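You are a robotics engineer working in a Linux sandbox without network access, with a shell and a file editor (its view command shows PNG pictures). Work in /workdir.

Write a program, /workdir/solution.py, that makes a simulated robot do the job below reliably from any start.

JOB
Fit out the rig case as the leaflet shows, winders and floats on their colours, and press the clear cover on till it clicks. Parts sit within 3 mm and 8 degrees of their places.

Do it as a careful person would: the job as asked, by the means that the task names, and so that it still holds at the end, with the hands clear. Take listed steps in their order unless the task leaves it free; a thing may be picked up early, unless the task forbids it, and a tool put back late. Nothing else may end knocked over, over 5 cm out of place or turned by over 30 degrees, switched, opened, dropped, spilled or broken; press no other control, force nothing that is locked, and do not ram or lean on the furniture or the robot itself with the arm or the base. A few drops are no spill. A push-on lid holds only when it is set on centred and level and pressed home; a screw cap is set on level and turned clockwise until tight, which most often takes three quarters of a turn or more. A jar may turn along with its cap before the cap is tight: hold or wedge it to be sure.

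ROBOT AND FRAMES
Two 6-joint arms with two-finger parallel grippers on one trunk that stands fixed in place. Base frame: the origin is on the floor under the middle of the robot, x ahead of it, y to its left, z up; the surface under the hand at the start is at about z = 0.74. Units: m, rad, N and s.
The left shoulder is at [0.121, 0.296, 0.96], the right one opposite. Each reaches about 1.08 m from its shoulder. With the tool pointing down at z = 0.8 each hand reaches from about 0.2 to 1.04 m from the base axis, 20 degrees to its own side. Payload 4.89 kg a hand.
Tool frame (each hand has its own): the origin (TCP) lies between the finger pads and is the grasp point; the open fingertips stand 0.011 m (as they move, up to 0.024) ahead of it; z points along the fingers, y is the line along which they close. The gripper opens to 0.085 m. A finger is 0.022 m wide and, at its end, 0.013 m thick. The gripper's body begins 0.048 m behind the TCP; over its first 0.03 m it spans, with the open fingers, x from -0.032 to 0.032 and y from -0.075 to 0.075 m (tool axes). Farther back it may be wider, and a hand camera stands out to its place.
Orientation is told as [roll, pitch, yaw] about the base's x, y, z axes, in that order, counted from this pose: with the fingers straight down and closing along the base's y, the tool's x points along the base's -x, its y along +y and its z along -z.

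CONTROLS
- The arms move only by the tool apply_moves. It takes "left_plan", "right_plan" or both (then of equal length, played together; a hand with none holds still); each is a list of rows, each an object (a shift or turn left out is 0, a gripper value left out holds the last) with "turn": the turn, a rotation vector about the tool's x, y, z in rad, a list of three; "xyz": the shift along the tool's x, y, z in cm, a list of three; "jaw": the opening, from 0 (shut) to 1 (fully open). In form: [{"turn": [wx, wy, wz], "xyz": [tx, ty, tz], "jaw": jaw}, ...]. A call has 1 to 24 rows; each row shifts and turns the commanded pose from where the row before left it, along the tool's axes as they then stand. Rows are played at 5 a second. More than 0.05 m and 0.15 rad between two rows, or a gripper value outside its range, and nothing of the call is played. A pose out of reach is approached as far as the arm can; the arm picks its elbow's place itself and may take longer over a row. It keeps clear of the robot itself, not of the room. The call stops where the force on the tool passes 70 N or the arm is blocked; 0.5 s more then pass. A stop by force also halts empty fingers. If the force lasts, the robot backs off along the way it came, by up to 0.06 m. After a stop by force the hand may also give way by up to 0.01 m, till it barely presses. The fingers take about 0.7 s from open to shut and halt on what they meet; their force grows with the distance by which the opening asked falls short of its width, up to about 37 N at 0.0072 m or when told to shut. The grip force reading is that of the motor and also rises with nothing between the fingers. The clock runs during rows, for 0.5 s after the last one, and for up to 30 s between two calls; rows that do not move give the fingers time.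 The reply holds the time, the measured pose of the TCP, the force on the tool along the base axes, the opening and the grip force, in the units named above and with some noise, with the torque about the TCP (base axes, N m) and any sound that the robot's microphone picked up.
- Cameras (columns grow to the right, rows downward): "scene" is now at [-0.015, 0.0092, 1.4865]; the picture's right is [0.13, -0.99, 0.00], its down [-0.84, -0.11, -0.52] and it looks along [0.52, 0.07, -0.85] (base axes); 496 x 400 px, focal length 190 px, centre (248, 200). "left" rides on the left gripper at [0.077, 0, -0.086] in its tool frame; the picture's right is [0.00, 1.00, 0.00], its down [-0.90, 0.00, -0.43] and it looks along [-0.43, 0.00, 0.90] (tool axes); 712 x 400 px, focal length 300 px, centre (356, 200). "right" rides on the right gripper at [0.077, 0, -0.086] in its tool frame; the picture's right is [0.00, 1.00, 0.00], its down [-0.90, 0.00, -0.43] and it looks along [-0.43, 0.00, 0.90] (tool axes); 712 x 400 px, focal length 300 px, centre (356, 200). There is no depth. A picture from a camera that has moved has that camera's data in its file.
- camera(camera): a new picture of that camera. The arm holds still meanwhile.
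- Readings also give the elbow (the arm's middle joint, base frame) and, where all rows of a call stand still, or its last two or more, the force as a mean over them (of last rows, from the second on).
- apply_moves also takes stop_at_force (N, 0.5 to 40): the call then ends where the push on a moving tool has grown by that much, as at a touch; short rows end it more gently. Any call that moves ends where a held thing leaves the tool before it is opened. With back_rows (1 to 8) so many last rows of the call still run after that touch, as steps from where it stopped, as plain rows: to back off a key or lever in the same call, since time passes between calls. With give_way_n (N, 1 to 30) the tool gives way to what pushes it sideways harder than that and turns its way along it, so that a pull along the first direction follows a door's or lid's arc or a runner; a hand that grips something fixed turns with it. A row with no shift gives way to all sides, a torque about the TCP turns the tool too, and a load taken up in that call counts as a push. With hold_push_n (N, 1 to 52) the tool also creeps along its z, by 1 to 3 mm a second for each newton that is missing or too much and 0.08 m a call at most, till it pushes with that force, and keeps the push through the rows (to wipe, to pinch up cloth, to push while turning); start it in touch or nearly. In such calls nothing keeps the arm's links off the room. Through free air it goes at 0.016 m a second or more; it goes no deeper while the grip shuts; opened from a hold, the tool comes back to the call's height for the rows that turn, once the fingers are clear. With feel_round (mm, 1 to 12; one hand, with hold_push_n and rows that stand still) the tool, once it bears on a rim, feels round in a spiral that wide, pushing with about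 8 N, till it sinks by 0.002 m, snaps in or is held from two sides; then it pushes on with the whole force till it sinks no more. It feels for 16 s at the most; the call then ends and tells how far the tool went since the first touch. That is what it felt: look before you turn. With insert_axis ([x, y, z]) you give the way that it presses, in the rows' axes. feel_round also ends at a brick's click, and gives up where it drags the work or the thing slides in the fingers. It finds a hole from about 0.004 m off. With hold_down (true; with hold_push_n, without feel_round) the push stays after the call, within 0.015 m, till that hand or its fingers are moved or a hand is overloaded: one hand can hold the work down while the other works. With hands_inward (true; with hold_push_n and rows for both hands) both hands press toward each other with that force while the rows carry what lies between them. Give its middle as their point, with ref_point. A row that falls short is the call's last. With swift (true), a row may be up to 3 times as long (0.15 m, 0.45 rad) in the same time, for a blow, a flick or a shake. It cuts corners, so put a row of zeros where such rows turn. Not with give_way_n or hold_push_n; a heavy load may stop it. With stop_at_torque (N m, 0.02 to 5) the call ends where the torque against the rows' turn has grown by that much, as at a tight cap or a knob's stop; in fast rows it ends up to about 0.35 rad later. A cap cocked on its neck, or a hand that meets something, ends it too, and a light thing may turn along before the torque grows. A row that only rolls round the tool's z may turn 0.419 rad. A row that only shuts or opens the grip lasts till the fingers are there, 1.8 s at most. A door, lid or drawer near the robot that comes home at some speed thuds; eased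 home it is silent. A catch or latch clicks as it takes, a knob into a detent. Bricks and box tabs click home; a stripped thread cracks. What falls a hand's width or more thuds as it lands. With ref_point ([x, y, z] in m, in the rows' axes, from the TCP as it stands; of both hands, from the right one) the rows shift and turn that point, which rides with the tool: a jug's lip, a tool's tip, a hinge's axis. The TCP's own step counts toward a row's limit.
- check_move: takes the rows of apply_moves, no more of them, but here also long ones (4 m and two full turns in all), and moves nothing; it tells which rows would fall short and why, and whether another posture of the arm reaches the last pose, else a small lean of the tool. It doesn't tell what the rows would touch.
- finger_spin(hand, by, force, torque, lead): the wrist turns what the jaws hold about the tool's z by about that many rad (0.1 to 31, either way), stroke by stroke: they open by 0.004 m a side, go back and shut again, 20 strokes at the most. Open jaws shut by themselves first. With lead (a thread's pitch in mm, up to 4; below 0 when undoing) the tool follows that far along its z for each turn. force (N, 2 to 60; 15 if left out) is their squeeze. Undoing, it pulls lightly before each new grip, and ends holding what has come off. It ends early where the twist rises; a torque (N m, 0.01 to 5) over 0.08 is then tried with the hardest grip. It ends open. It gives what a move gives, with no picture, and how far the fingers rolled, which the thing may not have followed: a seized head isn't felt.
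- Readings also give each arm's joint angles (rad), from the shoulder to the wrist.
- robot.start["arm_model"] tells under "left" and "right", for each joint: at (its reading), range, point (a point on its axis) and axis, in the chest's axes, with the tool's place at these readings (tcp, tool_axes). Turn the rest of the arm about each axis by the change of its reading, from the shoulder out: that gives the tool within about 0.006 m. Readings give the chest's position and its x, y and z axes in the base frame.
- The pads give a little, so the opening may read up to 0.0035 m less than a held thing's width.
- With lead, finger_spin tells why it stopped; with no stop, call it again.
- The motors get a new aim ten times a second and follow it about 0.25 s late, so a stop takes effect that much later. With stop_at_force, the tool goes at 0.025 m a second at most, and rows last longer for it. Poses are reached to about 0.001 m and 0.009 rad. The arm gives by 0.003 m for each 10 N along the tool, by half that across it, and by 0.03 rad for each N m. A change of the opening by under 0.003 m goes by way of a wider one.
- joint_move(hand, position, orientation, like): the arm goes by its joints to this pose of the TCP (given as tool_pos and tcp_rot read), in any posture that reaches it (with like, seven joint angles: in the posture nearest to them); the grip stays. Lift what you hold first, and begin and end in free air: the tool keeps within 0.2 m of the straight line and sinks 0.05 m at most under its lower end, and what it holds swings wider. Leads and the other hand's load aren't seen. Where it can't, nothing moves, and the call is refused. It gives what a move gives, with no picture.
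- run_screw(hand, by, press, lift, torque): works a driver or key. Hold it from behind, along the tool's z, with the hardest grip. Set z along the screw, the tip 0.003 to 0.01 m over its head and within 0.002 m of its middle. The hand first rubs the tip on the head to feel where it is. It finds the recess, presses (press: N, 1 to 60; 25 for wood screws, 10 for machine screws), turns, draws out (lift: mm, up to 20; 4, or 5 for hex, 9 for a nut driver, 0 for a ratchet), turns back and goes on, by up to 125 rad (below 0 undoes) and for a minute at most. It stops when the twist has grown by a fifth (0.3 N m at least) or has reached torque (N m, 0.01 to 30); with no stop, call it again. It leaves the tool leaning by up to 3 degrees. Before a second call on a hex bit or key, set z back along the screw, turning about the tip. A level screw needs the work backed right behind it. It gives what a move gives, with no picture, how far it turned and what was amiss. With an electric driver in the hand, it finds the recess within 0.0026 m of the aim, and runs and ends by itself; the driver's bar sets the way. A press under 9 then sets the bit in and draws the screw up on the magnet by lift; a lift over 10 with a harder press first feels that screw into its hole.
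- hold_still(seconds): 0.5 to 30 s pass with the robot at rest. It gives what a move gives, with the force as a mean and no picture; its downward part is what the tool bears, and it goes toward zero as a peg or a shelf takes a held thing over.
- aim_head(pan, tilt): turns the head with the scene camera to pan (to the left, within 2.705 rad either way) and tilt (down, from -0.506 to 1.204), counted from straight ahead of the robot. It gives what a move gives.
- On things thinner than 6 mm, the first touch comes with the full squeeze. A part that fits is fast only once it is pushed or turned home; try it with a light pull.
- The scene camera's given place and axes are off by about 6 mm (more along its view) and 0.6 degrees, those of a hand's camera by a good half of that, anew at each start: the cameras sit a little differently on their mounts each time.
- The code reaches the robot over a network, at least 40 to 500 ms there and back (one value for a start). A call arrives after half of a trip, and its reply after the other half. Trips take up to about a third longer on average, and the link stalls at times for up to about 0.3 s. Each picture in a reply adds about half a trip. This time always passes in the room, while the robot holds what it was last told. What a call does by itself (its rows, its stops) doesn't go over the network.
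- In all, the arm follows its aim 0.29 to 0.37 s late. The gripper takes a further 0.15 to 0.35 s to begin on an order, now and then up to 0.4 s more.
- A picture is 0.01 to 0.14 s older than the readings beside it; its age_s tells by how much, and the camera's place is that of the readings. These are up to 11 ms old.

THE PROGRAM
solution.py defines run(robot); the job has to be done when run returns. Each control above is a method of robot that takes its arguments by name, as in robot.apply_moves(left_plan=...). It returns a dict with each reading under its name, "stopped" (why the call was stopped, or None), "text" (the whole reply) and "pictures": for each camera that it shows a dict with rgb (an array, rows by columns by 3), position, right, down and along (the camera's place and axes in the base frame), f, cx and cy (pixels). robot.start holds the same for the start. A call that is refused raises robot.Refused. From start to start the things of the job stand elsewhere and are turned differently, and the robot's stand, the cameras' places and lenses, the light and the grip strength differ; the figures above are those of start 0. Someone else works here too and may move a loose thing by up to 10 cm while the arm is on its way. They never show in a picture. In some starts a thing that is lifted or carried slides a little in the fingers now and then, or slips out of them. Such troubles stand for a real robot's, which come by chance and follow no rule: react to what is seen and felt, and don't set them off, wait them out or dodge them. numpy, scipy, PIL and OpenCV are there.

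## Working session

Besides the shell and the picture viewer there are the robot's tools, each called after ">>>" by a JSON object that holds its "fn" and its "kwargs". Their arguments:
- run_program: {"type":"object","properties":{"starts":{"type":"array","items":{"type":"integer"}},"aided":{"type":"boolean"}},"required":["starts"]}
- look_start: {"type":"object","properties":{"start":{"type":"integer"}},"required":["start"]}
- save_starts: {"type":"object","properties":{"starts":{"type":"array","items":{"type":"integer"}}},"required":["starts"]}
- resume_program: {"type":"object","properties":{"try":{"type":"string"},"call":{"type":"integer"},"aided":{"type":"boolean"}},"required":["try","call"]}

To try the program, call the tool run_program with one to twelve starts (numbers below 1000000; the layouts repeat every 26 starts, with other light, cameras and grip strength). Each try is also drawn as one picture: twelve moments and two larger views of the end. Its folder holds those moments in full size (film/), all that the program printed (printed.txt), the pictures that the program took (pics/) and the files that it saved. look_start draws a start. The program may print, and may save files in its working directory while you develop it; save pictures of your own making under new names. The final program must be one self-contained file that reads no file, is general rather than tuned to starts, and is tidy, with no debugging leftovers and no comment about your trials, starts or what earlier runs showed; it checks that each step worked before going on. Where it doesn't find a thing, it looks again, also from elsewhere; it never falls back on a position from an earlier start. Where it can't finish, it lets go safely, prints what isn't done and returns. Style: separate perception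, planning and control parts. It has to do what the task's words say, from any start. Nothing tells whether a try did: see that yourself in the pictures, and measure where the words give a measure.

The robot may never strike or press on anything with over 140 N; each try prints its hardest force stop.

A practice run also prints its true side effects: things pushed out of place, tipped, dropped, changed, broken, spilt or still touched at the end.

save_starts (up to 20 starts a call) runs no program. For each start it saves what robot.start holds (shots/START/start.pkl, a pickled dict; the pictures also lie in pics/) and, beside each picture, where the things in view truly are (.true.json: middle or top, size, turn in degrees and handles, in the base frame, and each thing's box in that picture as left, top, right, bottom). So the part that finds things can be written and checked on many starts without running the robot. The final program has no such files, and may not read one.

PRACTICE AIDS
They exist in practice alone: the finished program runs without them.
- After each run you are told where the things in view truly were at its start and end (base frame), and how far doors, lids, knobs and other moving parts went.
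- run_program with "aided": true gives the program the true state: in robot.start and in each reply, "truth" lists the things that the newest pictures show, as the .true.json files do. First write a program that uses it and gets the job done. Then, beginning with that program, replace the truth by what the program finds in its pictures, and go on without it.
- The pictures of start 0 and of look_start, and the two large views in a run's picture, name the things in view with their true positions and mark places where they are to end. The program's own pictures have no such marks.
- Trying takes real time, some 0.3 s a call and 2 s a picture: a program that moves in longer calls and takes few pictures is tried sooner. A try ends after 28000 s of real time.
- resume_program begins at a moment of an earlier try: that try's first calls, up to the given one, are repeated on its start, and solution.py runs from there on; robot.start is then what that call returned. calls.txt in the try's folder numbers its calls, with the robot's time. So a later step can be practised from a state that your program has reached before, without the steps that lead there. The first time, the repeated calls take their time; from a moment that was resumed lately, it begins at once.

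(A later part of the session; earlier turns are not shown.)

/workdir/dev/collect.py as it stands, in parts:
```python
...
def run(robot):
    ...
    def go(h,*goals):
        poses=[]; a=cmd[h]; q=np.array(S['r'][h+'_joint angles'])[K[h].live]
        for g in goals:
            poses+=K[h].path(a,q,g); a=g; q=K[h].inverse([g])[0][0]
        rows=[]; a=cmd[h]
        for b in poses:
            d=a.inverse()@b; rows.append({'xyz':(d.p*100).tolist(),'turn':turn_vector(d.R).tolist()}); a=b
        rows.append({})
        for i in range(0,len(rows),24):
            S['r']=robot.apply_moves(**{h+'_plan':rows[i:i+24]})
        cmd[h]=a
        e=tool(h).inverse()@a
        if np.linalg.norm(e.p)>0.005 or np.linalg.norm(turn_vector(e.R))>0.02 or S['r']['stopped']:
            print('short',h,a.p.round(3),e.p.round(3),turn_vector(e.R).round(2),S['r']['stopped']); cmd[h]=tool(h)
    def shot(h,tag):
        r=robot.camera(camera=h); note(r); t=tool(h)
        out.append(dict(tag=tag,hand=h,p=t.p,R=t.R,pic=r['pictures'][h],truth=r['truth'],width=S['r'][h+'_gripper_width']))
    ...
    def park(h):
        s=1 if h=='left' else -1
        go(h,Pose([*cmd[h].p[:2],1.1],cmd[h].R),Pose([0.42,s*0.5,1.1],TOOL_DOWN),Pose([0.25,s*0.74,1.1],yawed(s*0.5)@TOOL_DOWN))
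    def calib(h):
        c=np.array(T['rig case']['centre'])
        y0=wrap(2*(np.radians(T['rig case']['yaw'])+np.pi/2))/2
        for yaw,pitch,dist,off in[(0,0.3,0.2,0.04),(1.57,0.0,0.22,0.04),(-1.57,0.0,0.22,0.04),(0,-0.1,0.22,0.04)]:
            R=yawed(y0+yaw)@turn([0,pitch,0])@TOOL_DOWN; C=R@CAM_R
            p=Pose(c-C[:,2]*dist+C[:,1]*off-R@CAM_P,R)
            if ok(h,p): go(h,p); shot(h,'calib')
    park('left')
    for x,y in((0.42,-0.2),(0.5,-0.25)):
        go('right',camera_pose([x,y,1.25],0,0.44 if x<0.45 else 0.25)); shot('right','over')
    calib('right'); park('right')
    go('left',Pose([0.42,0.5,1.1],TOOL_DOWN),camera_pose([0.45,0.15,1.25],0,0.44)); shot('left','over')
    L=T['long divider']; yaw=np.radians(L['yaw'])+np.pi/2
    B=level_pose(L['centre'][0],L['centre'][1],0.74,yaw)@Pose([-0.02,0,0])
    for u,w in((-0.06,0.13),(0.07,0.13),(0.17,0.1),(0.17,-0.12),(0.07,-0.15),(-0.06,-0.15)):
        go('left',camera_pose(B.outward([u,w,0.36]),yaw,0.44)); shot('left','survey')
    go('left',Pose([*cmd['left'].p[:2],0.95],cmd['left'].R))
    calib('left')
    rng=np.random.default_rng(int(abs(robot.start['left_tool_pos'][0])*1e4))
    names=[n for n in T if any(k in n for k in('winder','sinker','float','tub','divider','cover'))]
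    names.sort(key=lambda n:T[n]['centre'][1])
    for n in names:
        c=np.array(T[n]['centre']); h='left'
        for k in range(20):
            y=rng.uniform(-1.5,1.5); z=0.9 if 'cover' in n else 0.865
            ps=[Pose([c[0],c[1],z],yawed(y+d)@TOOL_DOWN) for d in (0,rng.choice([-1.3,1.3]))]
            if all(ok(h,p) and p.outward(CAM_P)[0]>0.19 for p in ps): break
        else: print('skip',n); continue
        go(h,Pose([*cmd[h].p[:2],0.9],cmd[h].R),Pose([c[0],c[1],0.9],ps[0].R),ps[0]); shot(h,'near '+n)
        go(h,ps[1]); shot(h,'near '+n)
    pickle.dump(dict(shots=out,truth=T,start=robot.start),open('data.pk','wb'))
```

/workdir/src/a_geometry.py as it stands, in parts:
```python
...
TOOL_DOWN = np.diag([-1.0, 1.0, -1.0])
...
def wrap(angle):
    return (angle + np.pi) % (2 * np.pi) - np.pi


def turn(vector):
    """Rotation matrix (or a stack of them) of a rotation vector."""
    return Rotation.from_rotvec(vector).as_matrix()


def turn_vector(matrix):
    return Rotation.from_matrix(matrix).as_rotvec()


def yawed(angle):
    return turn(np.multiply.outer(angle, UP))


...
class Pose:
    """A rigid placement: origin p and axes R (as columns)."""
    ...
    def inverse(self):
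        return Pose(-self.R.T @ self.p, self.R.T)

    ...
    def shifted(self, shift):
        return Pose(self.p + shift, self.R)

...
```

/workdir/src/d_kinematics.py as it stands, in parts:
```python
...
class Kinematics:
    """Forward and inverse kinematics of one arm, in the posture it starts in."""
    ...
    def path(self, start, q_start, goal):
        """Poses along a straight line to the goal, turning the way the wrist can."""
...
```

>>> {"fn": "run_program", "kwargs": {"starts": [27,43], "aided": true}}

```text
start 27: the program ran to its end; ended at 182 s after 97 calls; force stops 0; side effects: none; picture: runs/009_start27/film.png
truly, at the start (base frame, m): rig case middle [0.363, -0.131, 0.752], turned -87.0 degrees; long divider middle [0.44, 0.245, 0.77], turned -90.0 degrees; short divider middle [0.315, 0.315, 0.77], turned -90.0 degrees; red rig winder middle [0.309, 0.027, 0.748], turned -5.0 degrees; orange rig winder middle [0.558, 0.316, 0.775], turned 36.0 degrees; yellow rig winder middle [0.336, 0.406, 0.775], turned -176.0 degrees; green rig winder middle [0.499, 0.055, 0.767], turned 76.0 degrees; blue rig winder middle [0.244, 0.151, 0.766], turned 172.0 degrees; spare hook tub middle [0.678, 0.347, 0.757], turned -160.0 degrees; medium sinker middle [0.594, 0.414, 0.76], turned 131.0 degrees; large sinker middle [0.302, 0.115, 0.771], turned -57.0 degrees; orange float middle [0.489, 0.156, 0.776], turned 7.0 degrees; white float middle [0.594, 0.144, 0.767], turned 122.0 degrees; clear cover middle [0.535, -0.09, 0.782], turned -90.0 degrees; case parts board middle [0.42, 0.245, 0.753], turned -90.0 degrees; case leaflet middle [0.739, 0.027, 0.873], turned -89.0 degrees
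truly, at the end (base frame, m): rig case middle [0.363, -0.131, 0.752], turned -87.0 degrees; long divider middle [0.44, 0.245, 0.77], turned -90.0 degrees; short divider middle [0.315, 0.315, 0.77], turned -90.0 degrees; red rig winder middle [0.309, 0.027, 0.748], turned -5.0 degrees; orange rig winder middle [0.558, 0.316, 0.775], turned 36.0 degrees; yellow rig winder middle [0.336, 0.406, 0.775], turned -176.0 degrees; green rig winder middle [0.499, 0.055, 0.767], turned 76.0 degrees; blue rig winder middle [0.244, 0.151, 0.766], turned 172.0 degrees; spare hook tub middle [0.678, 0.347, 0.757], turned -160.0 degrees; medium sinker middle [0.594, 0.414, 0.76], turned 131.0 degrees; large sinker middle [0.302, 0.115, 0.771], turned -57.0 degrees; orange float middle [0.489, 0.156, 0.776], turned 7.0 degrees; white float middle [0.594, 0.144, 0.767], turned 122.0 degrees; clear cover middle [0.535, -0.09, 0.782], turned -90.0 degrees; case parts board middle [0.42, 0.245, 0.753], turned -90.0 degrees; yellow lead weight middle [0.346, -0.597, 0.757], turned -104.0 degrees
short left [0.393 0.095 0.95 ] [-0.004 -0.003 -0.002] [-0.  0.  0.] None
short left [ 0.422 -0.128  0.851] [0.006 0.001 0.   ] [ 0.  0. -0.] None
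short left [0.37  0.088 0.865] [-0.002  0.005 -0.001] [-0. -0. -0.] None

start 43: the program ran to its end; ended at 159 s after 88 calls; force stops 0; side effects: none; picture: runs/009_start43/film.png
truly, at the start (base frame, m): rig case middle [0.654, -0.256, 0.752], turned -42.0 degrees; long divider middle [0.491, 0.06, 0.77], turned -45.0 degrees; short divider middle [0.354, 0.021, 0.77], turned -45.0 degrees; red rig winder middle [0.336, 0.179, 0.766], turned -78.0 degrees; orange rig winder middle [0.429, -0.124, 0.766], turned 28.0 degrees; yellow rig winder middle [0.433, 0.187, 0.775], turned 149.0 degrees; green rig winder middle [0.476, 0.238, 0.775], turned 50.0 degrees; blue rig winder middle [0.475, 0.024, 0.775], turned 49.0 degrees; spare hook tub middle [0.659, 0.122, 0.757], turned -32.0 degrees; medium sinker middle [0.543, -0.163, 0.749], turned -136.0 degrees; large sinker middle [0.402, -0.074, 0.771], turned 152.0 degrees; orange float middle [0.63, -0.046, 0.767], turned -45.0 degrees; white float middle [0.506, -0.16, 0.761], turned 133.0 degrees; clear cover middle [0.8, -0.11, 0.782], turned -45.0 degrees; case leaflet middle [0.838, 0.169, 0.873], turned -49.0 degrees; case parts board middle [0.477, 0.046, 0.753], turned -45.0 degrees
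truly, at the end (base frame, m): rig case middle [0.654, -0.256, 0.752], turned -42.0 degrees; long divider middle [0.491, 0.06, 0.77], turned -45.0 degrees; short divider middle [0.354, 0.021, 0.77], turned -45.0 degrees; red rig winder middle [0.336, 0.179, 0.766], turned -78.0 degrees; orange rig winder middle [0.429, -0.124, 0.766], turned 28.0 degrees; yellow rig winder middle [0.433, 0.187, 0.775], turned 149.0 degrees; green rig winder middle [0.476, 0.238, 0.775], turned 50.0 degrees; blue rig winder middle [0.475, 0.024, 0.775], turned 49.0 degrees; spare hook tub middle [0.659, 0.122, 0.757], turned -32.0 degrees; large sinker middle [0.402, -0.074, 0.771], turned 152.0 degrees; orange float middle [0.63, -0.046, 0.767], turned -45.0 degrees; white float middle [0.506, -0.16, 0.761], turned 133.0 degrees; clear cover middle [0.8, -0.11, 0.782], turned -45.0 degrees; case parts board middle [0.477, 0.046, 0.753], turned -45.0 degrees; case leaflet middle [0.838, 0.169, 0.873], turned -49.0 degrees
skip clear cover
```

```bash
cd /workdir; cat > dev/exp.py <<'E'

def run(robot):
    np.set_printoptions(precision=1,suppress=True)
    S={'r':robot.start}; log=open('log.txt','w'); h='left'
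    chest=Pose(robot.start['chest position'],np.array(robot.start['chest axes']).T)
    K=Kinematics(robot.start['arm_model'][h],chest)
    def tool(): return Pose(S['r'][h+'_tool_pos'],Rotation.from_euler('xyz',S['r'][h+'_tcp_rot']).as_matrix()@TOOL_DOWN)
    S['c']=tool()
    def go(g,tag,extra=1):
        a=S['c']; rows=[]
        for b in K.path(a,np.array(S['r'][h+'_joint angles'])[K.live],g):
            d=a.inverse()@b; rows.append({'xyz':(d.p*100).tolist(),'turn':turn_vector(d.R).tolist()}); a=b
        rows+=[{}]*extra
        for i in range(0,len(rows),24): S['r']=robot.apply_moves(**{h+'_plan':rows[i:i+24]})
        S['c']=g; t=tool()
        print(tag,len(rows),(t.p-g.p)*1000,turn_vector(t.R@g.R.T)*1000,file=log)
    A=Pose([0.45,0.3,0.95],TOOL_DOWN); go(A,'first')
    for i in range(9): go(S['c'].shifted([0,0.0003,0]),'cam'); robot.camera(camera='left')
    for i in range(9): go(S['c'].shifted([0,0.0003,0]),'other'); robot.apply_moves(right_plan=[{}])
    for i in range(9): go(S['c'].shifted([0,0.0003,0]),'plain')
    for i in range(5): go(A.shifted([0,-0.3,0]),'line'); go(A,'line')
    for i in range(5): go(Pose(A.p+[0.1,-0.3,0],yawed(-1.5)@turn([0,0.3,0])@TOOL_DOWN),'turn'); go(A,'turn')
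    log.close()
E
cat src/a_geometry.py src/d_kinematics.py dev/exp.py > solution.py
```

```text
(no output)
```

>>> {"fn": "run_program", "kwargs": {"starts": [27], "aided": true}}

```text
start 27: the program ran to its end; ended at 108 s after 66 calls; force stops 0; side effects: none; picture: runs/010_start27/film.png
truly, at the start (base frame, m): rig case middle [0.363, -0.131, 0.752], turned -87.0 degrees; long divider middle [0.44, 0.245, 0.77], turned -90.0 degrees; short divider middle [0.315, 0.315, 0.77], turned -90.0 degrees; red rig winder middle [0.309, 0.027, 0.748], turned -5.0 degrees; orange rig winder middle [0.558, 0.316, 0.775], turned 36.0 degrees; yellow rig winder middle [0.336, 0.406, 0.775], turned -176.0 degrees; green rig winder middle [0.499, 0.055, 0.767], turned 76.0 degrees; blue rig winder middle [0.244, 0.151, 0.766], turned 172.0 degrees; spare hook tub middle [0.678, 0.347, 0.757], turned -160.0 degrees; medium sinker middle [0.594, 0.414, 0.76], turned 131.0 degrees; large sinker middle [0.302, 0.115, 0.771], turned -57.0 degrees; orange float middle [0.489, 0.156, 0.776], turned 7.0 degrees; white float middle [0.594, 0.144, 0.767], turned 122.0 degrees; clear cover middle [0.535, -0.09, 0.782], turned -90.0 degrees; case parts board middle [0.42, 0.245, 0.753], turned -90.0 degrees; case leaflet middle [0.739, 0.027, 0.873], turned -89.0 degrees
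truly, at the end (base frame, m): rig case middle [0.363, -0.131, 0.752], turned -87.0 degrees; long divider middle [0.44, 0.245, 0.77], turned -90.0 degrees; short divider middle [0.315, 0.315, 0.77], turned -90.0 degrees; red rig winder middle [0.309, 0.027, 0.748], turned -5.0 degrees; orange rig winder middle [0.558, 0.316, 0.775], turned 36.0 degrees; yellow rig winder middle [0.336, 0.406, 0.775], turned -176.0 degrees; green rig winder middle [0.499, 0.055, 0.767], turned 76.0 degrees; blue rig winder middle [0.244, 0.151, 0.766], turned 172.0 degrees; spare hook tub middle [0.678, 0.347, 0.757], turned -160.0 degrees; small sinker middle [0.37, 0.088, 0.767], turned -121.0 degrees; medium sinker middle [0.594, 0.414, 0.76], turned 131.0 degrees; large sinker middle [0.302, 0.115, 0.771], turned -57.0 degrees; orange float middle [0.489, 0.156, 0.776], turned 7.0 degrees; white float middle [0.594, 0.144, 0.767], turned 122.0 degrees; clear cover middle [0.535, -0.09, 0.782], turned -90.0 degrees; case parts board middle [0.42, 0.245, 0.753], turned -90.0 degrees
```

```bash
cd /workdir; cat runs/010_start27/log.txt
```

```text
first 5 [-0.5 -0.7  0.8] [-2. -2. -0.]
cam 2 [-0.5 -1.   0.8] [0. 0. 0.]
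cam 2 [-0.7 -0.2 -0.4] [0. 0. 0.]
cam 2 [-0.9  0.6 -0.3] [0. 0. 0.]
cam 2 [-0.9  0.3 -0.2] [0. 0. 0.]
cam 2 [-0.1 -0.  -0.1] [0. 0. 0.]
cam 2 [-0.1 -0.3 -0.1] [0. 0. 0.]
cam 2 [-0.1 -0.6 -0.1] [0. 0. 0.]
cam 2 [-0.1 -0.9 -0.1] [0. 0. 0.]
cam 2 [-0.6  0.9 -0.1] [0. 0. 0.]
other 2 [ 0.8 -0.3 -0.1] [0. 0. 0.]
other 2 [ 0.8 -0.6 -0.1] [0. 0. 0.]
other 2 [ 0.3  0.9 -0.1] [0. 0. 0.]
other 2 [ 0.4  0.7 -0.1] [0. 0. 0.]
other 2 [-1.   1.1 -0.2] [0. 0. 0.]
other 2 [ 0.1  1.  -0.1] [0. 0. 0.]
other 2 [-1.   0.6  0. ] [0. 0. 0.]
other 2 [ 0.6 -0.6 -0.2] [0. 0. 0.]
other 2 [ 0.  -0.2  0. ] [0. 0. 0.]
plain 2 [ 0.1 -0.5  0. ] [0. 0. 0.]
plain 2 [ 0.1 -0.8  0. ] [0. 0. 0.]
plain 2 [-0.2  0.1 -0.1] [0. 0. 0.]
plain 2 [-0.2 -0.2 -0.1] [0. 0. 0.]
plain 2 [-0.2 -0.5 -0.1] [0. 0. 0.]
plain 2 [-0.3  0.2 -0.1] [0. 0. 0.]
plain 2 [-0.3 -0.1 -0.1] [0. 0. 0.]
plain 2 [-0.3 -0.4 -0.1] [0. 0. 0.]
plain 2 [0.4 0.7 0. ] [0. 0. 0.]
line 8 [0.  0.4 0.1] [2. 0. 0.]
line 8 [-0.8  1.8 -0.4] [-2.  0.  0.]
line 8 [ 0.2 -0.4 -1.3] [2. 0. 0.]
line 8 [-0.3  0.8 -2.6] [-2.  0.  0.]
line 8 [-0.7 -1.4  0. ] [2. 0. 0.]
line 8 [-0.6  0.4 -1.7] [-2.  0.  0.]
line 8 [-1.3  2.2 -1.5] [2. 0. 0.]
line 8 [-2.2  0.2  4.5] [-2.  0.  0.]
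line 8 [-2.7  0.1 -2. ] [2. 0. 0.]
line 8 [-1.1  0.2  1.8] [-2.  0.  0.]
turn 14 [-1.5 -1.9  0.5] [-2.2  2.7  3.9]
turn 14 [1.2 0.2 1.2] [ 2. -5.  0.]
turn 14 [ 0.   2.3 -1.3] [ 0.1 -1.9  0.4]
turn 14 [0.7 1.1 0. ] [-2.  2.  0.]
turn 14 [ 0.4  1.1 -2.3] [ 2.1 -1.8  3.4]
turn 14 [0.3 0.1 0.6] [-0.  2.  2.]
turn 14 [-0.1 -0.4 -0.8] [ 2.   0.1 -3. ]
turn 14 [-1.1  0.6 -1.5] [-2.  3.  0.]
turn 14 [ 0.6 -1.5 -1.5] [1.  0.1 1. ]
turn 14 [-0.5 -0.8  0.5] [0. 2. 0.]
```

```bash
cd /workdir; python3 - <<'E'
s=open('dev/collect.py').read()
s=s.replace("        rows.append({})\n","        last=rows.pop(); rows+=[{k:(np.array(v)*f).tolist() for k,v in last.items()} for f in ((0.6,0.3,0.1) if np.linalg.norm(last['turn'])<0.01 else (1,))]+[{}]*3\n")
s=s.replace("""        c=np.array(T[n]['centre']); h='left'
""","""        c=np.array(T[n]['centre']); h='left'
        if 'cover' in n: continue
""").replace("calib('right'); park('right')","""calib('right')
    c=T['clear cover']['centre']; y0=wrap(2*(np.radians(T['clear cover']['yaw'])+np.pi/2))/2
    go('right',Pose([*cmd['right'].p[:2],0.92],cmd['right'].R))
    for y in (0,1.57):
        go('right',Pose([c[0],c[1],0.9],yawed(y0+y)@TOOL_DOWN)); shot('right','near clear cover')
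    park('right')""")
open('dev/collect.py','w').write(s)
E
cat src/a_geometry.py src/d_kinematics.py dev/collect.py > solution.py
```

```text
(no output)
```

>>> {"fn": "run_program", "kwargs": {"starts": [26,28,30,31,34,38,39,40,41,48,50], "aided": true}}

```text
start 26: the program ran to its end; ended at 198 s after 102 calls; force stops 0; side effects: none; picture: runs/011_start26/film.png
truly, at the start (base frame, m): rig case middle [0.328, -0.082, 0.752], turned -92.0 degrees; long divider middle [0.44, 0.245, 0.77], turned -90.0 degrees; short divider middle [0.315, 0.315, 0.77], turned -90.0 degrees; red rig winder middle [0.474, 0.18, 0.775], turned -166.0 degrees; orange rig winder middle [0.318, 0.199, 0.775], turned -172.0 degrees; yellow rig winder middle [0.624, 0.138, 0.766], turned 136.0 degrees; green rig winder middle [0.253, 0.295, 0.766], turned -179.0 degrees; blue rig winder middle [0.527, 0.404, 0.775], turned 24.0 degrees; spare hook tub middle [0.504, 0.077, 0.766], turned 20.0 degrees; medium sinker middle [0.248, 0.216, 0.76], turned 73.0 degrees; large sinker middle [0.377, 0.344, 0.771], turned 43.0 degrees; orange float middle [0.376, 0.231, 0.776], turned 179.0 degrees; white float middle [0.465, 0.44, 0.767], turned 144.0 degrees; clear cover middle [0.52, -0.098, 0.782], turned -97.0 degrees; case parts board middle [0.42, 0.245, 0.753], turned -90.0 degrees; case leaflet middle [0.778, 0.092, 0.873], turned -93.0 degrees
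truly, at the end (base frame, m): rig case middle [0.328, -0.082, 0.752], turned -92.0 degrees; long divider middle [0.44, 0.245, 0.77], turned -90.0 degrees; short divider middle [0.315, 0.315, 0.77], turned -90.0 degrees; red rig winder middle [0.474, 0.18, 0.775], turned -166.0 degrees; orange rig winder middle [0.318, 0.199, 0.775], turned -172.0 degrees; yellow rig winder middle [0.624, 0.138, 0.766], turned 136.0 degrees; green rig winder middle [0.253, 0.295, 0.766], turned -179.0 degrees; blue rig winder middle [0.527, 0.404, 0.775], turned 24.0 degrees; spare hook tub middle [0.504, 0.077, 0.766], turned 20.0 degrees; medium sinker middle [0.248, 0.216, 0.76], turned 73.0 degrees; large sinker middle [0.377, 0.344, 0.771], turned 43.0 degrees; orange float middle [0.376, 0.231, 0.776], turned 179.0 degrees; white float middle [0.465, 0.44, 0.767], turned 144.0 degrees; clear cover middle [0.52, -0.098, 0.782], turned -97.0 degrees; case parts board middle [0.42, 0.245, 0.753], turned -90.0 degrees; yellow lead weight middle [0.346, -0.597, 0.757], turned -104.0 degrees

start 28: the program ran to its end; ended at 223 s after 95 calls; force stops 0; side effects: none; picture: runs/011_start28/film.png
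truly, at the start (base frame, m): rig case middle [0.272, -0.248, 0.752], turned -89.0 degrees; long divider middle [0.39, 0.095, 0.77], turned -90.0 degrees; short divider middle [0.265, 0.165, 0.77], turned -90.0 degrees; red rig winder middle [0.208, 0.173, 0.766], turned -108.0 degrees; orange rig winder middle [0.576, -0.021, 0.766], turned -53.0 degrees; yellow rig winder middle [0.526, -0.037, 0.766], turned 178.0 degrees; green rig winder middle [0.204, -0.029, 0.766], turned -1.0 degrees; blue rig winder middle [0.552, 0.051, 0.766], turned 25.0 degrees; spare hook tub middle [0.211, 0.091, 0.761], turned -176.0 degrees; small sinker middle [0.415, 0.241, 0.767], turned 153.0 degrees; medium sinker middle [0.251, -0.021, 0.769], turned -30.0 degrees; large sinker middle [0.595, 0.188, 0.762], turned -93.0 degrees; orange float middle [0.36, 0.202, 0.776], turned 94.0 degrees; white float middle [0.272, 0.043, 0.776], turned -48.0 degrees; clear cover middle [0.485, -0.253, 0.782], turned -102.0 degrees; case leaflet middle [0.732, -0.074, 0.873], turned -95.0 degrees
truly, at the end (base frame, m): rig case middle [0.272, -0.248, 0.752], turned -89.0 degrees; long divider middle [0.39, 0.095, 0.77], turned -90.0 degrees; short divider middle [0.265, 0.165, 0.77], turned -90.0 degrees; red rig winder middle [0.208, 0.173, 0.766], turned -108.0 degrees; orange rig winder middle [0.576, -0.021, 0.766], turned -53.0 degrees; yellow rig winder middle [0.526, -0.037, 0.766], turned 178.0 degrees; green rig winder middle [0.204, -0.029, 0.766], turned -1.0 degrees; blue rig winder middle [0.552, 0.051, 0.766], turned 25.0 degrees; spare hook tub middle [0.211, 0.091, 0.761], turned -176.0 degrees; small sinker middle [0.415, 0.241, 0.767], turned 153.0 degrees; medium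 sinker middle [0.251, -0.021, 0.769], turned -30.0 degrees; large sinker middle [0.595, 0.188, 0.762], turned -93.0 degrees; orange float middle [0.36, 0.202, 0.776], turned 94.0 degrees; white float middle [0.272, 0.043, 0.776], turned -48.0 degrees; clear cover middle [0.485, -0.253, 0.782], turned -102.0 degrees; case parts board middle [0.37, 0.095, 0.753], turned -90.0 degrees
short left [ 0.272 -0.23   0.882] [ 0.006  0.024 -0.01 ] [ 0.11 -0.03 -0.57] None
short left [ 0.272 -0.266  0.882] [ 0.037  0.004 -0.01 ] [-0.04 -0.14  2.55] None
short left [ 0.277 -0.248  0.883] [ 0.019  0.01  -0.011] [ 0.1  -0.19  0.98] None
short left [ 0.526 -0.037  0.865] [-0.293 -0.087 -0.021] [ 0.09 -0.06  0.02] None
short left [ 0.526 -0.037  0.865] [0.002 0.005 0.001] [ 0.   -0.01  0.  ] None
skip green rig winder
short left [ 0.576 -0.021  0.865] [-0.005  0.002 -0.   ] [-0. -0.  0.] None

start 30: the program ran to its end; ended at 225 s after 102 calls; force stops 0; side effects: none; picture: runs/011_start30/film.png
truly, at the start (base frame, m): rig case middle [0.434, -0.268, 0.752], turned -89.0 degrees; long divider middle [0.54, 0.095, 0.77], turned -90.0 degrees; short divider middle [0.415, 0.165, 0.77], turned -90.0 degrees; red rig winder middle [0.749, -0.074, 0.766], turned 166.0 degrees; orange rig winder middle [0.729, 0.017, 0.766], turned 45.0 degrees; yellow rig winder middle [0.449, 0.261, 0.775], turned 155.0 degrees; green rig winder middle [0.708, -0.079, 0.748], turned 77.0 degrees; blue rig winder middle [0.571, -0.071, 0.775], turned 49.0 degrees; spare hook tub middle [0.478, -0.067, 0.766], turned 78.0 degrees; small sinker middle [0.588, 0.283, 0.747], turned -178.0 degrees; medium sinker middle [0.623, 0.244, 0.769], turned 38.0 degrees;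 large sinker middle [0.419, 0.093, 0.771], turned -119.0 degrees; orange float middle [0.385, 0.197, 0.776], turned 80.0 degrees; white float middle [0.694, 0.118, 0.767], turned 30.0 degrees; clear cover middle [0.647, -0.246, 0.782], turned 88.0 degrees; case parts board middle [0.52, 0.095, 0.753], turned -90.0 degrees
truly, at the end (base frame, m): rig case middle [0.434, -0.268, 0.752], turned -89.0 degrees; long divider middle [0.54, 0.095, 0.77], turned -90.0 degrees; short divider middle [0.415, 0.165, 0.77], turned -90.0 degrees; red rig winder middle [0.749, -0.074, 0.766], turned 166.0 degrees; orange rig winder middle [0.729, 0.017, 0.766], turned 45.0 degrees; yellow rig winder middle [0.449, 0.261, 0.775], turned 155.0 degrees; green rig winder middle [0.708, -0.079, 0.748], turned 77.0 degrees; blue rig winder middle [0.571, -0.071, 0.775], turned 49.0 degrees; spare hook tub middle [0.478, -0.067, 0.766], turned 78.0 degrees; small sinker middle [0.588, 0.283, 0.747], turned -178.0 degrees; medium sinker middle [0.623, 0.244, 0.769], turned 38.0 degrees; large sinker middle [0.419, 0.093, 0.771], turned -119.0 degrees; orange float middle [0.385, 0.197, 0.776], turned 80.0 degrees; clear cover middle [0.647, -0.246, 0.782], turned 88.0 degrees; case parts board middle [0.52, 0.095, 0.753], turned -90.0 degrees; yellow lead weight middle [0.446, -0.747, 0.757], turned -104.0 degrees
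short left [ 0.723 -0.025  0.989] [ 0.001 -0.037 -0.001] [-0.  0. -0.] None

start 31: the program ran to its end; ended at 179 s after 96 calls; force stops 0; side effects: none; picture: runs/011_start31/film.png
truly, at the start (base frame, m): rig case middle [0.293, -0.236, 0.752], turned -87.0 degrees; long divider middle [0.39, 0.145, 0.77], turned -90.0 degrees; short divider middle [0.265, 0.215, 0.77], turned -90.0 degrees; red rig winder middle [0.279, 0.274, 0.775], turned -102.0 degrees; orange rig winder middle [0.434, 0.217, 0.775], turned 107.0 degrees; yellow rig winder middle [0.36, 0.337, 0.766], turned -76.0 degrees; green rig winder middle [0.463, -0.012, 0.775], turned 122.0 degrees; blue rig winder middle [0.204, 0.288, 0.766], turned 28.0 degrees; spare hook tub middle [0.22, 0.169, 0.763], turned 93.0 degrees; large sinker middle [0.473, 0.12, 0.771], turned 64.0 degrees; orange float middle [0.544, -0.028, 0.767], turned 133.0 degrees; white float middle [0.335, 0.129, 0.776], turned -109.0 degrees; clear cover middle [0.489, -0.222, 0.782], turned -87.0 degrees; case leaflet middle [0.719, 0.025, 0.873], turned -92.0 degrees
truly, at the end (base frame, m): rig case middle [0.293, -0.236, 0.752], turned -87.0 degrees; long divider middle [0.39, 0.145, 0.77], turned -90.0 degrees; short divider middle [0.265, 0.215, 0.77], turned -90.0 degrees; red rig winder middle [0.279, 0.274, 0.775], turned -102.0 degrees; orange rig winder middle [0.434, 0.217, 0.775], turned 107.0 degrees; yellow rig winder middle [0.36, 0.337, 0.766], turned -76.0 degrees; green rig winder middle [0.463, -0.012, 0.775], turned 122.0 degrees; blue rig winder middle [0.204, 0.288, 0.766], turned 28.0 degrees; spare hook tub middle [0.22, 0.169, 0.763], turned 93.0 degrees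; small sinker middle [0.45, 0.276, 0.767], turned 175.0 degrees; large sinker middle [0.473, 0.12, 0.771], turned 64.0 degrees; orange float middle [0.544, -0.028, 0.767], turned 133.0 degrees; white float middle [0.335, 0.129, 0.776], turned -109.0 degrees; clear cover middle [0.489, -0.222, 0.782], turned -87.0 degrees; case parts board middle [0.37, 0.145, 0.753], turned -90.0 degrees; yellow lead weight middle [0.296, -0.697, 0.757], turned -104.0 degrees
short left [ 0.294 -0.254  0.882] [ 0.019 -0.023  0.   ] [0.   0.   2.16] None
skip blue rig winder

start 34: the program ran to its end; ended at 210 s after 101 calls; force stops 0; side effects: none; picture: runs/011_start34/film.png
truly, at the start (base frame, m): rig case middle [0.453, -0.217, 0.752], turned 90.0 degrees; long divider middle [0.54, 0.195, 0.77], turned -90.0 degrees; short divider middle [0.415, 0.265, 0.77], turned -90.0 degrees; red rig winder middle [0.373, 0.387, 0.766], turned 118.0 degrees; orange rig winder middle [0.498, 0.174, 0.775], turned 84.0 degrees; yellow rig winder middle [0.728, -0.003, 0.766], turned -31.0 degrees; green rig winder middle [0.449, 0.318, 0.775], turned -26.0 degrees; blue rig winder middle [0.763, 0.295, 0.766], turned 34.0 degrees; spare hook tub middle [0.362, 0.129, 0.762], turned -56.0 degrees; small sinker middle [0.521, 0.399, 0.758], turned -124.0 degrees; medium sinker middle [0.389, 0.253, 0.769], turned 15.0 degrees; large sinker middle [0.352, 0.082, 0.751], turned -102.0 degrees; orange float middle [0.492, -0.017, 0.767], turned 113.0 degrees; white float middle [0.601, 0.352, 0.776], turned -177.0 degrees; clear cover middle [0.643, -0.193, 0.782], turned -96.0 degrees; case leaflet middle [0.877, 0.016, 0.873], turned -88.0 degrees
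truly, at the end (base frame, m): rig case middle [0.453, -0.217, 0.752], turned 90.0 degrees; long divider middle [0.54, 0.195, 0.77], turned -90.0 degrees; short divider middle [0.415, 0.265, 0.77], turned -90.0 degrees; red rig winder middle [0.373, 0.387, 0.766], turned 118.0 degrees; orange rig winder middle [0.498, 0.174, 0.775], turned 84.0 degrees; yellow rig winder middle [0.728, -0.003, 0.766], turned -31.0 degrees; green rig winder middle [0.449, 0.318, 0.775], turned -26.0 degrees; blue rig winder middle [0.763, 0.295, 0.766], turned 34.0 degrees; spare hook tub middle [0.362, 0.129, 0.762], turned -56.0 degrees; small sinker middle [0.521, 0.399, 0.758], turned -124.0 degrees; medium sinker middle [0.389, 0.253, 0.769], turned 15.0 degrees; large sinker middle [0.352, 0.082, 0.751], turned -102.0 degrees; orange float middle [0.492, -0.017, 0.767], turned 113.0 degrees; white float middle [0.601, 0.352, 0.776], turned -177.0 degrees; clear cover middle [0.643, -0.193, 0.782], turned -96.0 degrees; case parts board middle [0.52, 0.195, 0.753], turned -90.0 degrees

start 38: the program ran to its end; ended at 195 s after 99 calls; force stops 0; side effects: none; picture: runs/011_start38/film.png
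truly, at the start (base frame, m): rig case middle [0.388, -0.245, 0.752], turned -95.0 degrees; long divider middle [0.489, 0.111, 0.77], turned -88.0 degrees; short divider middle [0.362, 0.176, 0.77], turned -88.0 degrees; red rig winder middle [0.674, 0.002, 0.766], turned 18.0 degrees; orange rig winder middle [0.445, -0.05, 0.775], turned -11.0 degrees; yellow rig winder middle [0.585, 0.271, 0.775], turned -48.0 degrees; green rig winder middle [0.576, -0.039, 0.775], turned -57.0 degrees; blue rig winder middle [0.288, 0.137, 0.748], turned 74.0 degrees; spare hook tub middle [0.366, -0.06, 0.766], turned 0.0 degrees; small sinker middle [0.405, 0.192, 0.767], turned -171.0 degrees; medium sinker middle [0.692, 0.063, 0.76], turned -148.0 degrees; large sinker middle [0.434, 0.263, 0.771], turned -114.0 degrees; orange float middle [0.336, 0.245, 0.776], turned 104.0 degrees; white float middle [0.42, 0.058, 0.776], turned 143.0 degrees; clear cover middle [0.574, -0.237, 0.782], turned -92.0 degrees; case parts board middle [0.469, 0.11, 0.753], turned -88.0 degrees
truly, at the end (base frame, m): rig case middle [0.388, -0.245, 0.752], turned -95.0 degrees; long divider middle [0.489, 0.111, 0.77], turned -88.0 degrees; short divider middle [0.362, 0.176, 0.77], turned -88.0 degrees; red rig winder middle [0.674, 0.002, 0.766], turned 18.0 degrees; orange rig winder middle [0.445, -0.05, 0.775], turned -11.0 degrees; yellow rig winder middle [0.585, 0.271, 0.775], turned -48.0 degrees; green rig winder middle [0.576, -0.039, 0.775], turned -57.0 degrees; blue rig winder middle [0.288, 0.137, 0.748], turned 74.0 degrees; spare hook tub middle [0.366, -0.06, 0.766], turned 0.0 degrees; small sinker middle [0.405, 0.192, 0.767], turned -171.0 degrees; medium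 sinker middle [0.692, 0.063, 0.76], turned -148.0 degrees; large sinker middle [0.434, 0.263, 0.771], turned -114.0 degrees; orange float middle [0.336, 0.245, 0.776], turned 104.0 degrees; white float middle [0.42, 0.058, 0.776], turned 143.0 degrees; clear cover middle [0.574, -0.237, 0.782], turned -92.0 degrees; case parts board middle [0.469, 0.11, 0.753], turned -88.0 degrees

start 39: the program ran to its end; ended at 227 s after 101 calls; force stops 0; side effects: none; picture: runs/011_start39/film.png
truly, at the start (base frame, m): rig case middle [0.379, -0.232, 0.752], turned -89.0 degrees; long divider middle [0.479, 0.108, 0.77], turned -92.0 degrees; short divider middle [0.356, 0.182, 0.77], turned -92.0 degrees; red rig winder middle [0.356, 0.27, 0.775], turned -160.0 degrees; orange rig winder middle [0.467, -0.088, 0.754], turned 50.0 degrees; yellow rig winder middle [0.333, -0.049, 0.775], turned -159.0 degrees; green rig winder middle [0.391, 0.036, 0.775], turned -13.0 degrees; blue rig winder middle [0.694, 0.005, 0.766], turned 156.0 degrees; spare hook tub middle [0.58, 0.257, 0.766], turned 110.0 degrees; small sinker middle [0.554, -0.085, 0.758], turned -55.0 degrees; medium sinker middle [0.633, 0.165, 0.76], turned 124.0 degrees; large sinker middle [0.7, 0.225, 0.762], turned 124.0 degrees; orange float middle [0.693, -0.143, 0.767], turned 81.0 degrees; white float middle [0.496, 0.266, 0.776], turned 142.0 degrees; clear cover middle [0.622, -0.332, 0.782], turned 109.0 degrees; case parts board middle [0.459, 0.109, 0.753], turned -92.0 degrees
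truly, at the end (base frame, m): rig case middle [0.379, -0.232, 0.752], turned -89.0 degrees; long divider middle [0.479, 0.108, 0.77], turned -92.0 degrees; short divider middle [0.356, 0.182, 0.77], turned -92.0 degrees; red rig winder middle [0.356, 0.27, 0.775], turned -160.0 degrees; orange rig winder middle [0.467, -0.088, 0.754], turned 50.0 degrees; yellow rig winder middle [0.333, -0.049, 0.775], turned -159.0 degrees; green rig winder middle [0.391, 0.036, 0.775], turned -13.0 degrees; blue rig winder middle [0.694, 0.005, 0.766], turned 156.0 degrees; spare hook tub middle [0.58, 0.257, 0.766], turned 110.0 degrees; medium sinker middle [0.633, 0.165, 0.76], turned 124.0 degrees; large sinker middle [0.7, 0.225, 0.762], turned 124.0 degrees; orange float middle [0.693, -0.143, 0.767], turned 81.0 degrees; white float middle [0.496, 0.266, 0.776], turned 142.0 degrees; clear cover middle [0.622, -0.332, 0.782], turned 109.0 degrees; case parts board middle [0.459, 0.109, 0.753], turned -92.0 degrees; yellow lead weight middle [0.396, -0.747, 0.757], turned -104.0 degrees

start 40: the program ran to its end; ended at 202 s after 94 calls; force stops 0; side effects: none; picture: runs/011_start40/film.png
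truly, at the start (base frame, m): rig case middle [0.295, -0.296, 0.752], turned -79.0 degrees; long divider middle [0.39, 0.045, 0.77], turned -90.0 degrees; short divider middle [0.265, 0.115, 0.77], turned -90.0 degrees; red rig winder middle [0.204, 0.13, 0.766], turned 145.0 degrees; orange rig winder middle [0.562, 0.06, 0.766], turned 37.0 degrees; yellow rig winder middle [0.305, 0.194, 0.775], turned 172.0 degrees; green rig winder middle [0.502, -0.014, 0.775], turned 12.0 degrees; blue rig winder middle [0.563, 0.139, 0.766], turned 82.0 degrees; spare hook tub middle [0.249, 0.039, 0.766], turned 114.0 degrees; small sinker middle [0.506, 0.238, 0.758], turned 112.0 degrees; medium sinker middle [0.314, -0.15, 0.751], turned 174.0 degrees; large sinker middle [0.577, -0.008, 0.762], turned -58.0 degrees; orange float middle [0.565, -0.072, 0.767], turned -77.0 degrees; white float middle [0.181, 0.0, 0.767], turned -24.0 degrees; clear cover middle [0.49, -0.328, 0.782], turned -93.0 degrees; case leaflet middle [0.715, -0.089, 0.873], turned -88.0 degrees
truly, at the end (base frame, m): rig case middle [0.295, -0.296, 0.752], turned -79.0 degrees; long divider middle [0.39, 0.045, 0.77], turned -90.0 degrees; short divider middle [0.265, 0.115, 0.77], turned -90.0 degrees; red rig winder middle [0.204, 0.13, 0.766], turned 145.0 degrees; orange rig winder middle [0.562, 0.06, 0.766], turned 37.0 degrees; yellow rig winder middle [0.305, 0.194, 0.775], turned 172.0 degrees; green rig winder middle [0.502, -0.014, 0.775], turned 12.0 degrees; blue rig winder middle [0.563, 0.139, 0.766], turned 82.0 degrees; spare hook tub middle [0.249, 0.039, 0.766], turned 114.0 degrees; small sinker middle [0.506, 0.238, 0.758], turned 112.0 degrees; medium sinker middle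 [0.314, -0.15, 0.751], turned 174.0 degrees; large sinker middle [0.577, -0.008, 0.762], turned -58.0 degrees; orange float middle [0.565, -0.072, 0.767], turned -77.0 degrees; white float middle [0.181, 0.0, 0.767], turned -24.0 degrees; clear cover middle [0.49, -0.328, 0.782], turned -93.0 degrees; case parts board middle [0.37, 0.045, 0.753], turned -90.0 degrees
short left [ 0.292 -0.278  0.882] [-0.001  0.006 -0.003] [ 0.03 -0.   -0.17] None
short left [ 0.299 -0.314  0.882] [ 0.036 -0.    -0.003] [-0.   -0.05  2.96] None
short left [ 0.3   -0.295  0.883] [ 0.017 -0.002 -0.004] [ 0.09 -0.11  1.39] None
skip white float
skip red rig winder

start 41: the program ran to its end; ended at 200 s after 99 calls; force stops 0; side effects: none; picture: runs/011_start41/film.png
truly, at the start (base frame, m): rig case middle [0.282, -0.23, 0.752], turned 78.0 degrees; long divider middle [0.39, 0.195, 0.77], turned -90.0 degrees; short divider middle [0.265, 0.265, 0.77], turned -90.0 degrees; red rig winder middle [0.561, 0.008, 0.766], turned 124.0 degrees; orange rig winder middle [0.556, 0.09, 0.766], turned 113.0 degrees; yellow rig winder middle [0.516, 0.328, 0.755], turned -180.0 degrees; green rig winder middle [0.4, 0.35, 0.775], turned -110.0 degrees; blue rig winder middle [0.343, 0.298, 0.775], turned -97.0 degrees; spare hook tub middle [0.278, 0.171, 0.766], turned 23.0 degrees; medium sinker middle [0.206, 0.067, 0.749], turned 86.0 degrees; large sinker middle [0.251, 0.397, 0.751], turned 176.0 degrees; orange float middle [0.35, 0.227, 0.776], turned -76.0 degrees; white float middle [0.416, 0.049, 0.776], turned -43.0 degrees; clear cover middle [0.507, -0.16, 0.782], turned -92.0 degrees; case leaflet middle [0.719, -0.055, 0.873], turned -84.0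 degrees; case parts board middle [0.37, 0.195, 0.753], turned -90.0 degrees
truly, at the end (base frame, m): rig case middle [0.282, -0.23, 0.752], turned 78.0 degrees; long divider middle [0.39, 0.195, 0.77], turned -90.0 degrees; short divider middle [0.265, 0.265, 0.77], turned -90.0 degrees; red rig winder middle [0.561, 0.008, 0.766], turned 124.0 degrees; orange rig winder middle [0.556, 0.09, 0.766], turned 113.0 degrees; yellow rig winder middle [0.516, 0.328, 0.755], turned -180.0 degrees; green rig winder middle [0.4, 0.35, 0.775], turned -110.0 degrees; blue rig winder middle [0.343, 0.298, 0.775], turned -97.0 degrees; spare hook tub middle [0.278, 0.171, 0.766], turned 23.0 degrees; small sinker middle [0.22, 0.194, 0.758], turned -111.0 degrees; medium sinker middle [0.206, 0.067, 0.749], turned 86.0 degrees; large sinker middle [0.251, 0.397, 0.751], turned 176.0 degrees; orange float middle [0.35, 0.227, 0.776], turned -76.0 degrees; white float middle [0.416, 0.049, 0.776], turned -43.0 degrees; clear cover middle [0.507, -0.16, 0.782], turned -92.0 degrees; case parts board middle [0.37, 0.195, 0.753], turned -90.0 degrees
skip small sinker
short left [0.251 0.397 0.865] [0.021 0.013 0.035] [ 0.    0.   -0.52] None
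short left [0.251 0.397 0.865] [0.021 0.013 0.035] [-0.   -0.   -1.82] None

start 48: the program ran to its end; ended at 183 s after 95 calls; force stops 0; side effects: none; picture: runs/011_start48/film.png
truly, at the start (base frame, m): rig case middle [0.296, -0.305, 0.752], turned -85.0 degrees; long divider middle [0.39, 0.045, 0.77], turned -90.0 degrees; short divider middle [0.265, 0.115, 0.77], turned -90.0 degrees; red rig winder middle [0.579, 0.172, 0.766], turned -39.0 degrees; orange rig winder middle [0.418, -0.121, 0.775], turned -3.0 degrees; yellow rig winder middle [0.531, 0.03, 0.766], turned -75.0 degrees; green rig winder middle [0.536, -0.024, 0.766], turned 129.0 degrees; blue rig winder middle [0.562, -0.081, 0.748], turned -157.0 degrees; spare hook tub middle [0.183, 0.082, 0.757], turned -46.0 degrees; medium sinker middle [0.422, 0.105, 0.769], turned -31.0 degrees; large sinker middle [0.309, 0.081, 0.771], turned 71.0 degrees; orange float middle [0.393, 0.211, 0.776], turned 65.0 degrees; white float middle [0.353, 0.125, 0.776], turned -45.0 degrees; clear cover middle [0.485, -0.29, 0.782], turned -90.0 degrees; case leaflet middle [0.689, -0.121, 0.873], turned -86.0 degrees; case parts board middle [0.37, 0.045, 0.753], turned -90.0 degrees
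truly, at the end (base frame, m): rig case middle [0.296, -0.305, 0.752], turned -85.0 degrees; long divider middle [0.39, 0.045, 0.77], turned -90.0 degrees; short divider middle [0.265, 0.115, 0.77], turned -90.0 degrees; red rig winder middle [0.579, 0.172, 0.766], turned -39.0 degrees; orange rig winder middle [0.418, -0.121, 0.775], turned -3.0 degrees; yellow rig winder middle [0.531, 0.03, 0.766], turned -75.0 degrees; green rig winder middle [0.536, -0.024, 0.766], turned 129.0 degrees; blue rig winder middle [0.562, -0.081, 0.748], turned -157.0 degrees; spare hook tub middle [0.183, 0.082, 0.757], turned -46.0 degrees; medium sinker middle [0.422, 0.105, 0.769], turned -31.0 degrees; large sinker middle [0.309, 0.081, 0.771], turned 71.0 degrees; orange float middle [0.393, 0.211, 0.776], turned 65.0 degrees; white float middle [0.353, 0.125, 0.776], turned -45.0 degrees; clear cover middle [0.485, -0.29, 0.782], turned -90.0 degrees; case parts board middle [0.37, 0.045, 0.753], turned -90.0 degrees; yellow lead weight middle [0.296, -0.797, 0.757], turned -104.0 degrees
short left [ 0.294 -0.287  0.882] [ 0.026  0.031 -0.013] [ 0.18 -0.09 -0.99] None
short left [ 0.298 -0.323  0.882] [ 0.047  0.    -0.013] [-0.11 -0.21  2.14] None
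short left [ 0.301 -0.305  0.883] [ 0.032  0.013 -0.015] [ 0.09 -0.28  0.58] None
short left [ 0.418 -0.121  0.865] [-0.174  0.084 -0.022] [-0.11 -0.21  2.15] None
skip spare hook tub

start 50: the program ran to its end; ended at 184 s after 99 calls; force stops 0; side effects: none; picture: runs/011_start50/film.png
truly, at the start (base frame, m): rig case middle [0.345, -0.297, 0.752], turned 80.0 degrees; long divider middle [0.44, 0.095, 0.77], turned -90.0 degrees; short divider middle [0.315, 0.165, 0.77], turned -90.0 degrees; red rig winder middle [0.394, 0.207, 0.775], turned 116.0 degrees; orange rig winder middle [0.496, -0.12, 0.748], turned 32.0 degrees; yellow rig winder middle [0.496, 0.258, 0.775], turned -35.0 degrees; green rig winder middle [0.302, 0.243, 0.775], turned -166.0 degrees; blue rig winder middle [0.47, 0.148, 0.775], turned -3.0 degrees; spare hook tub middle [0.282, -0.033, 0.766], turned 30.0 degrees; small sinker middle [0.637, 0.162, 0.758], turned 13.0 degrees; medium sinker middle [0.381, 0.072, 0.769], turned 102.0 degrees; large sinker middle [0.59, 0.135, 0.751], turned 91.0 degrees; orange float middle [0.621, -0.021, 0.767], turned 144.0 degrees; white float middle [0.248, 0.082, 0.767], turned -151.0 degrees; clear cover middle [0.547, -0.285, 0.782], turned -97.0 degrees; case parts board middle [0.42, 0.095, 0.753], turned -90.0 degrees
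truly, at the end (base frame, m): rig case middle [0.345, -0.297, 0.752], turned 80.0 degrees; long divider middle [0.44, 0.095, 0.77], turned -90.0 degrees; short divider middle [0.315, 0.165, 0.77], turned -90.0 degrees; red rig winder middle [0.394, 0.207, 0.775], turned 116.0 degrees; orange rig winder middle [0.496, -0.12, 0.748], turned 32.0 degrees; yellow rig winder middle [0.496, 0.258, 0.775], turned -35.0 degrees; green rig winder middle [0.302, 0.243, 0.775], turned -166.0 degrees; blue rig winder middle [0.47, 0.148, 0.775], turned -3.0 degrees; spare hook tub middle [0.282, -0.033, 0.766], turned 30.0 degrees; small sinker middle [0.637, 0.162, 0.758], turned 13.0 degrees; medium sinker middle [0.381, 0.072, 0.769], turned 102.0 degrees; large sinker middle [0.59, 0.135, 0.751], turned 91.0 degrees; orange float middle [0.621, -0.021, 0.767], turned 144.0 degrees; white float middle [0.248, 0.082, 0.767], turned -151.0 degrees; clear cover middle [0.547, -0.285, 0.782], turned -97.0 degrees; case parts board middle [0.42, 0.095, 0.753], turned -90.0 degrees
short left [ 0.342 -0.315  0.882] [ 0.026 -0.017 -0.   ] [0.   0.   2.53] None
short left [ 0.35  -0.298  0.883] [ 0.008 -0.011 -0.002] [ 0.05 -0.09  0.96] None
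short left [ 0.496 -0.12   0.865] [-0.221  0.011  0.016] [0.   0.   1.61] None
```

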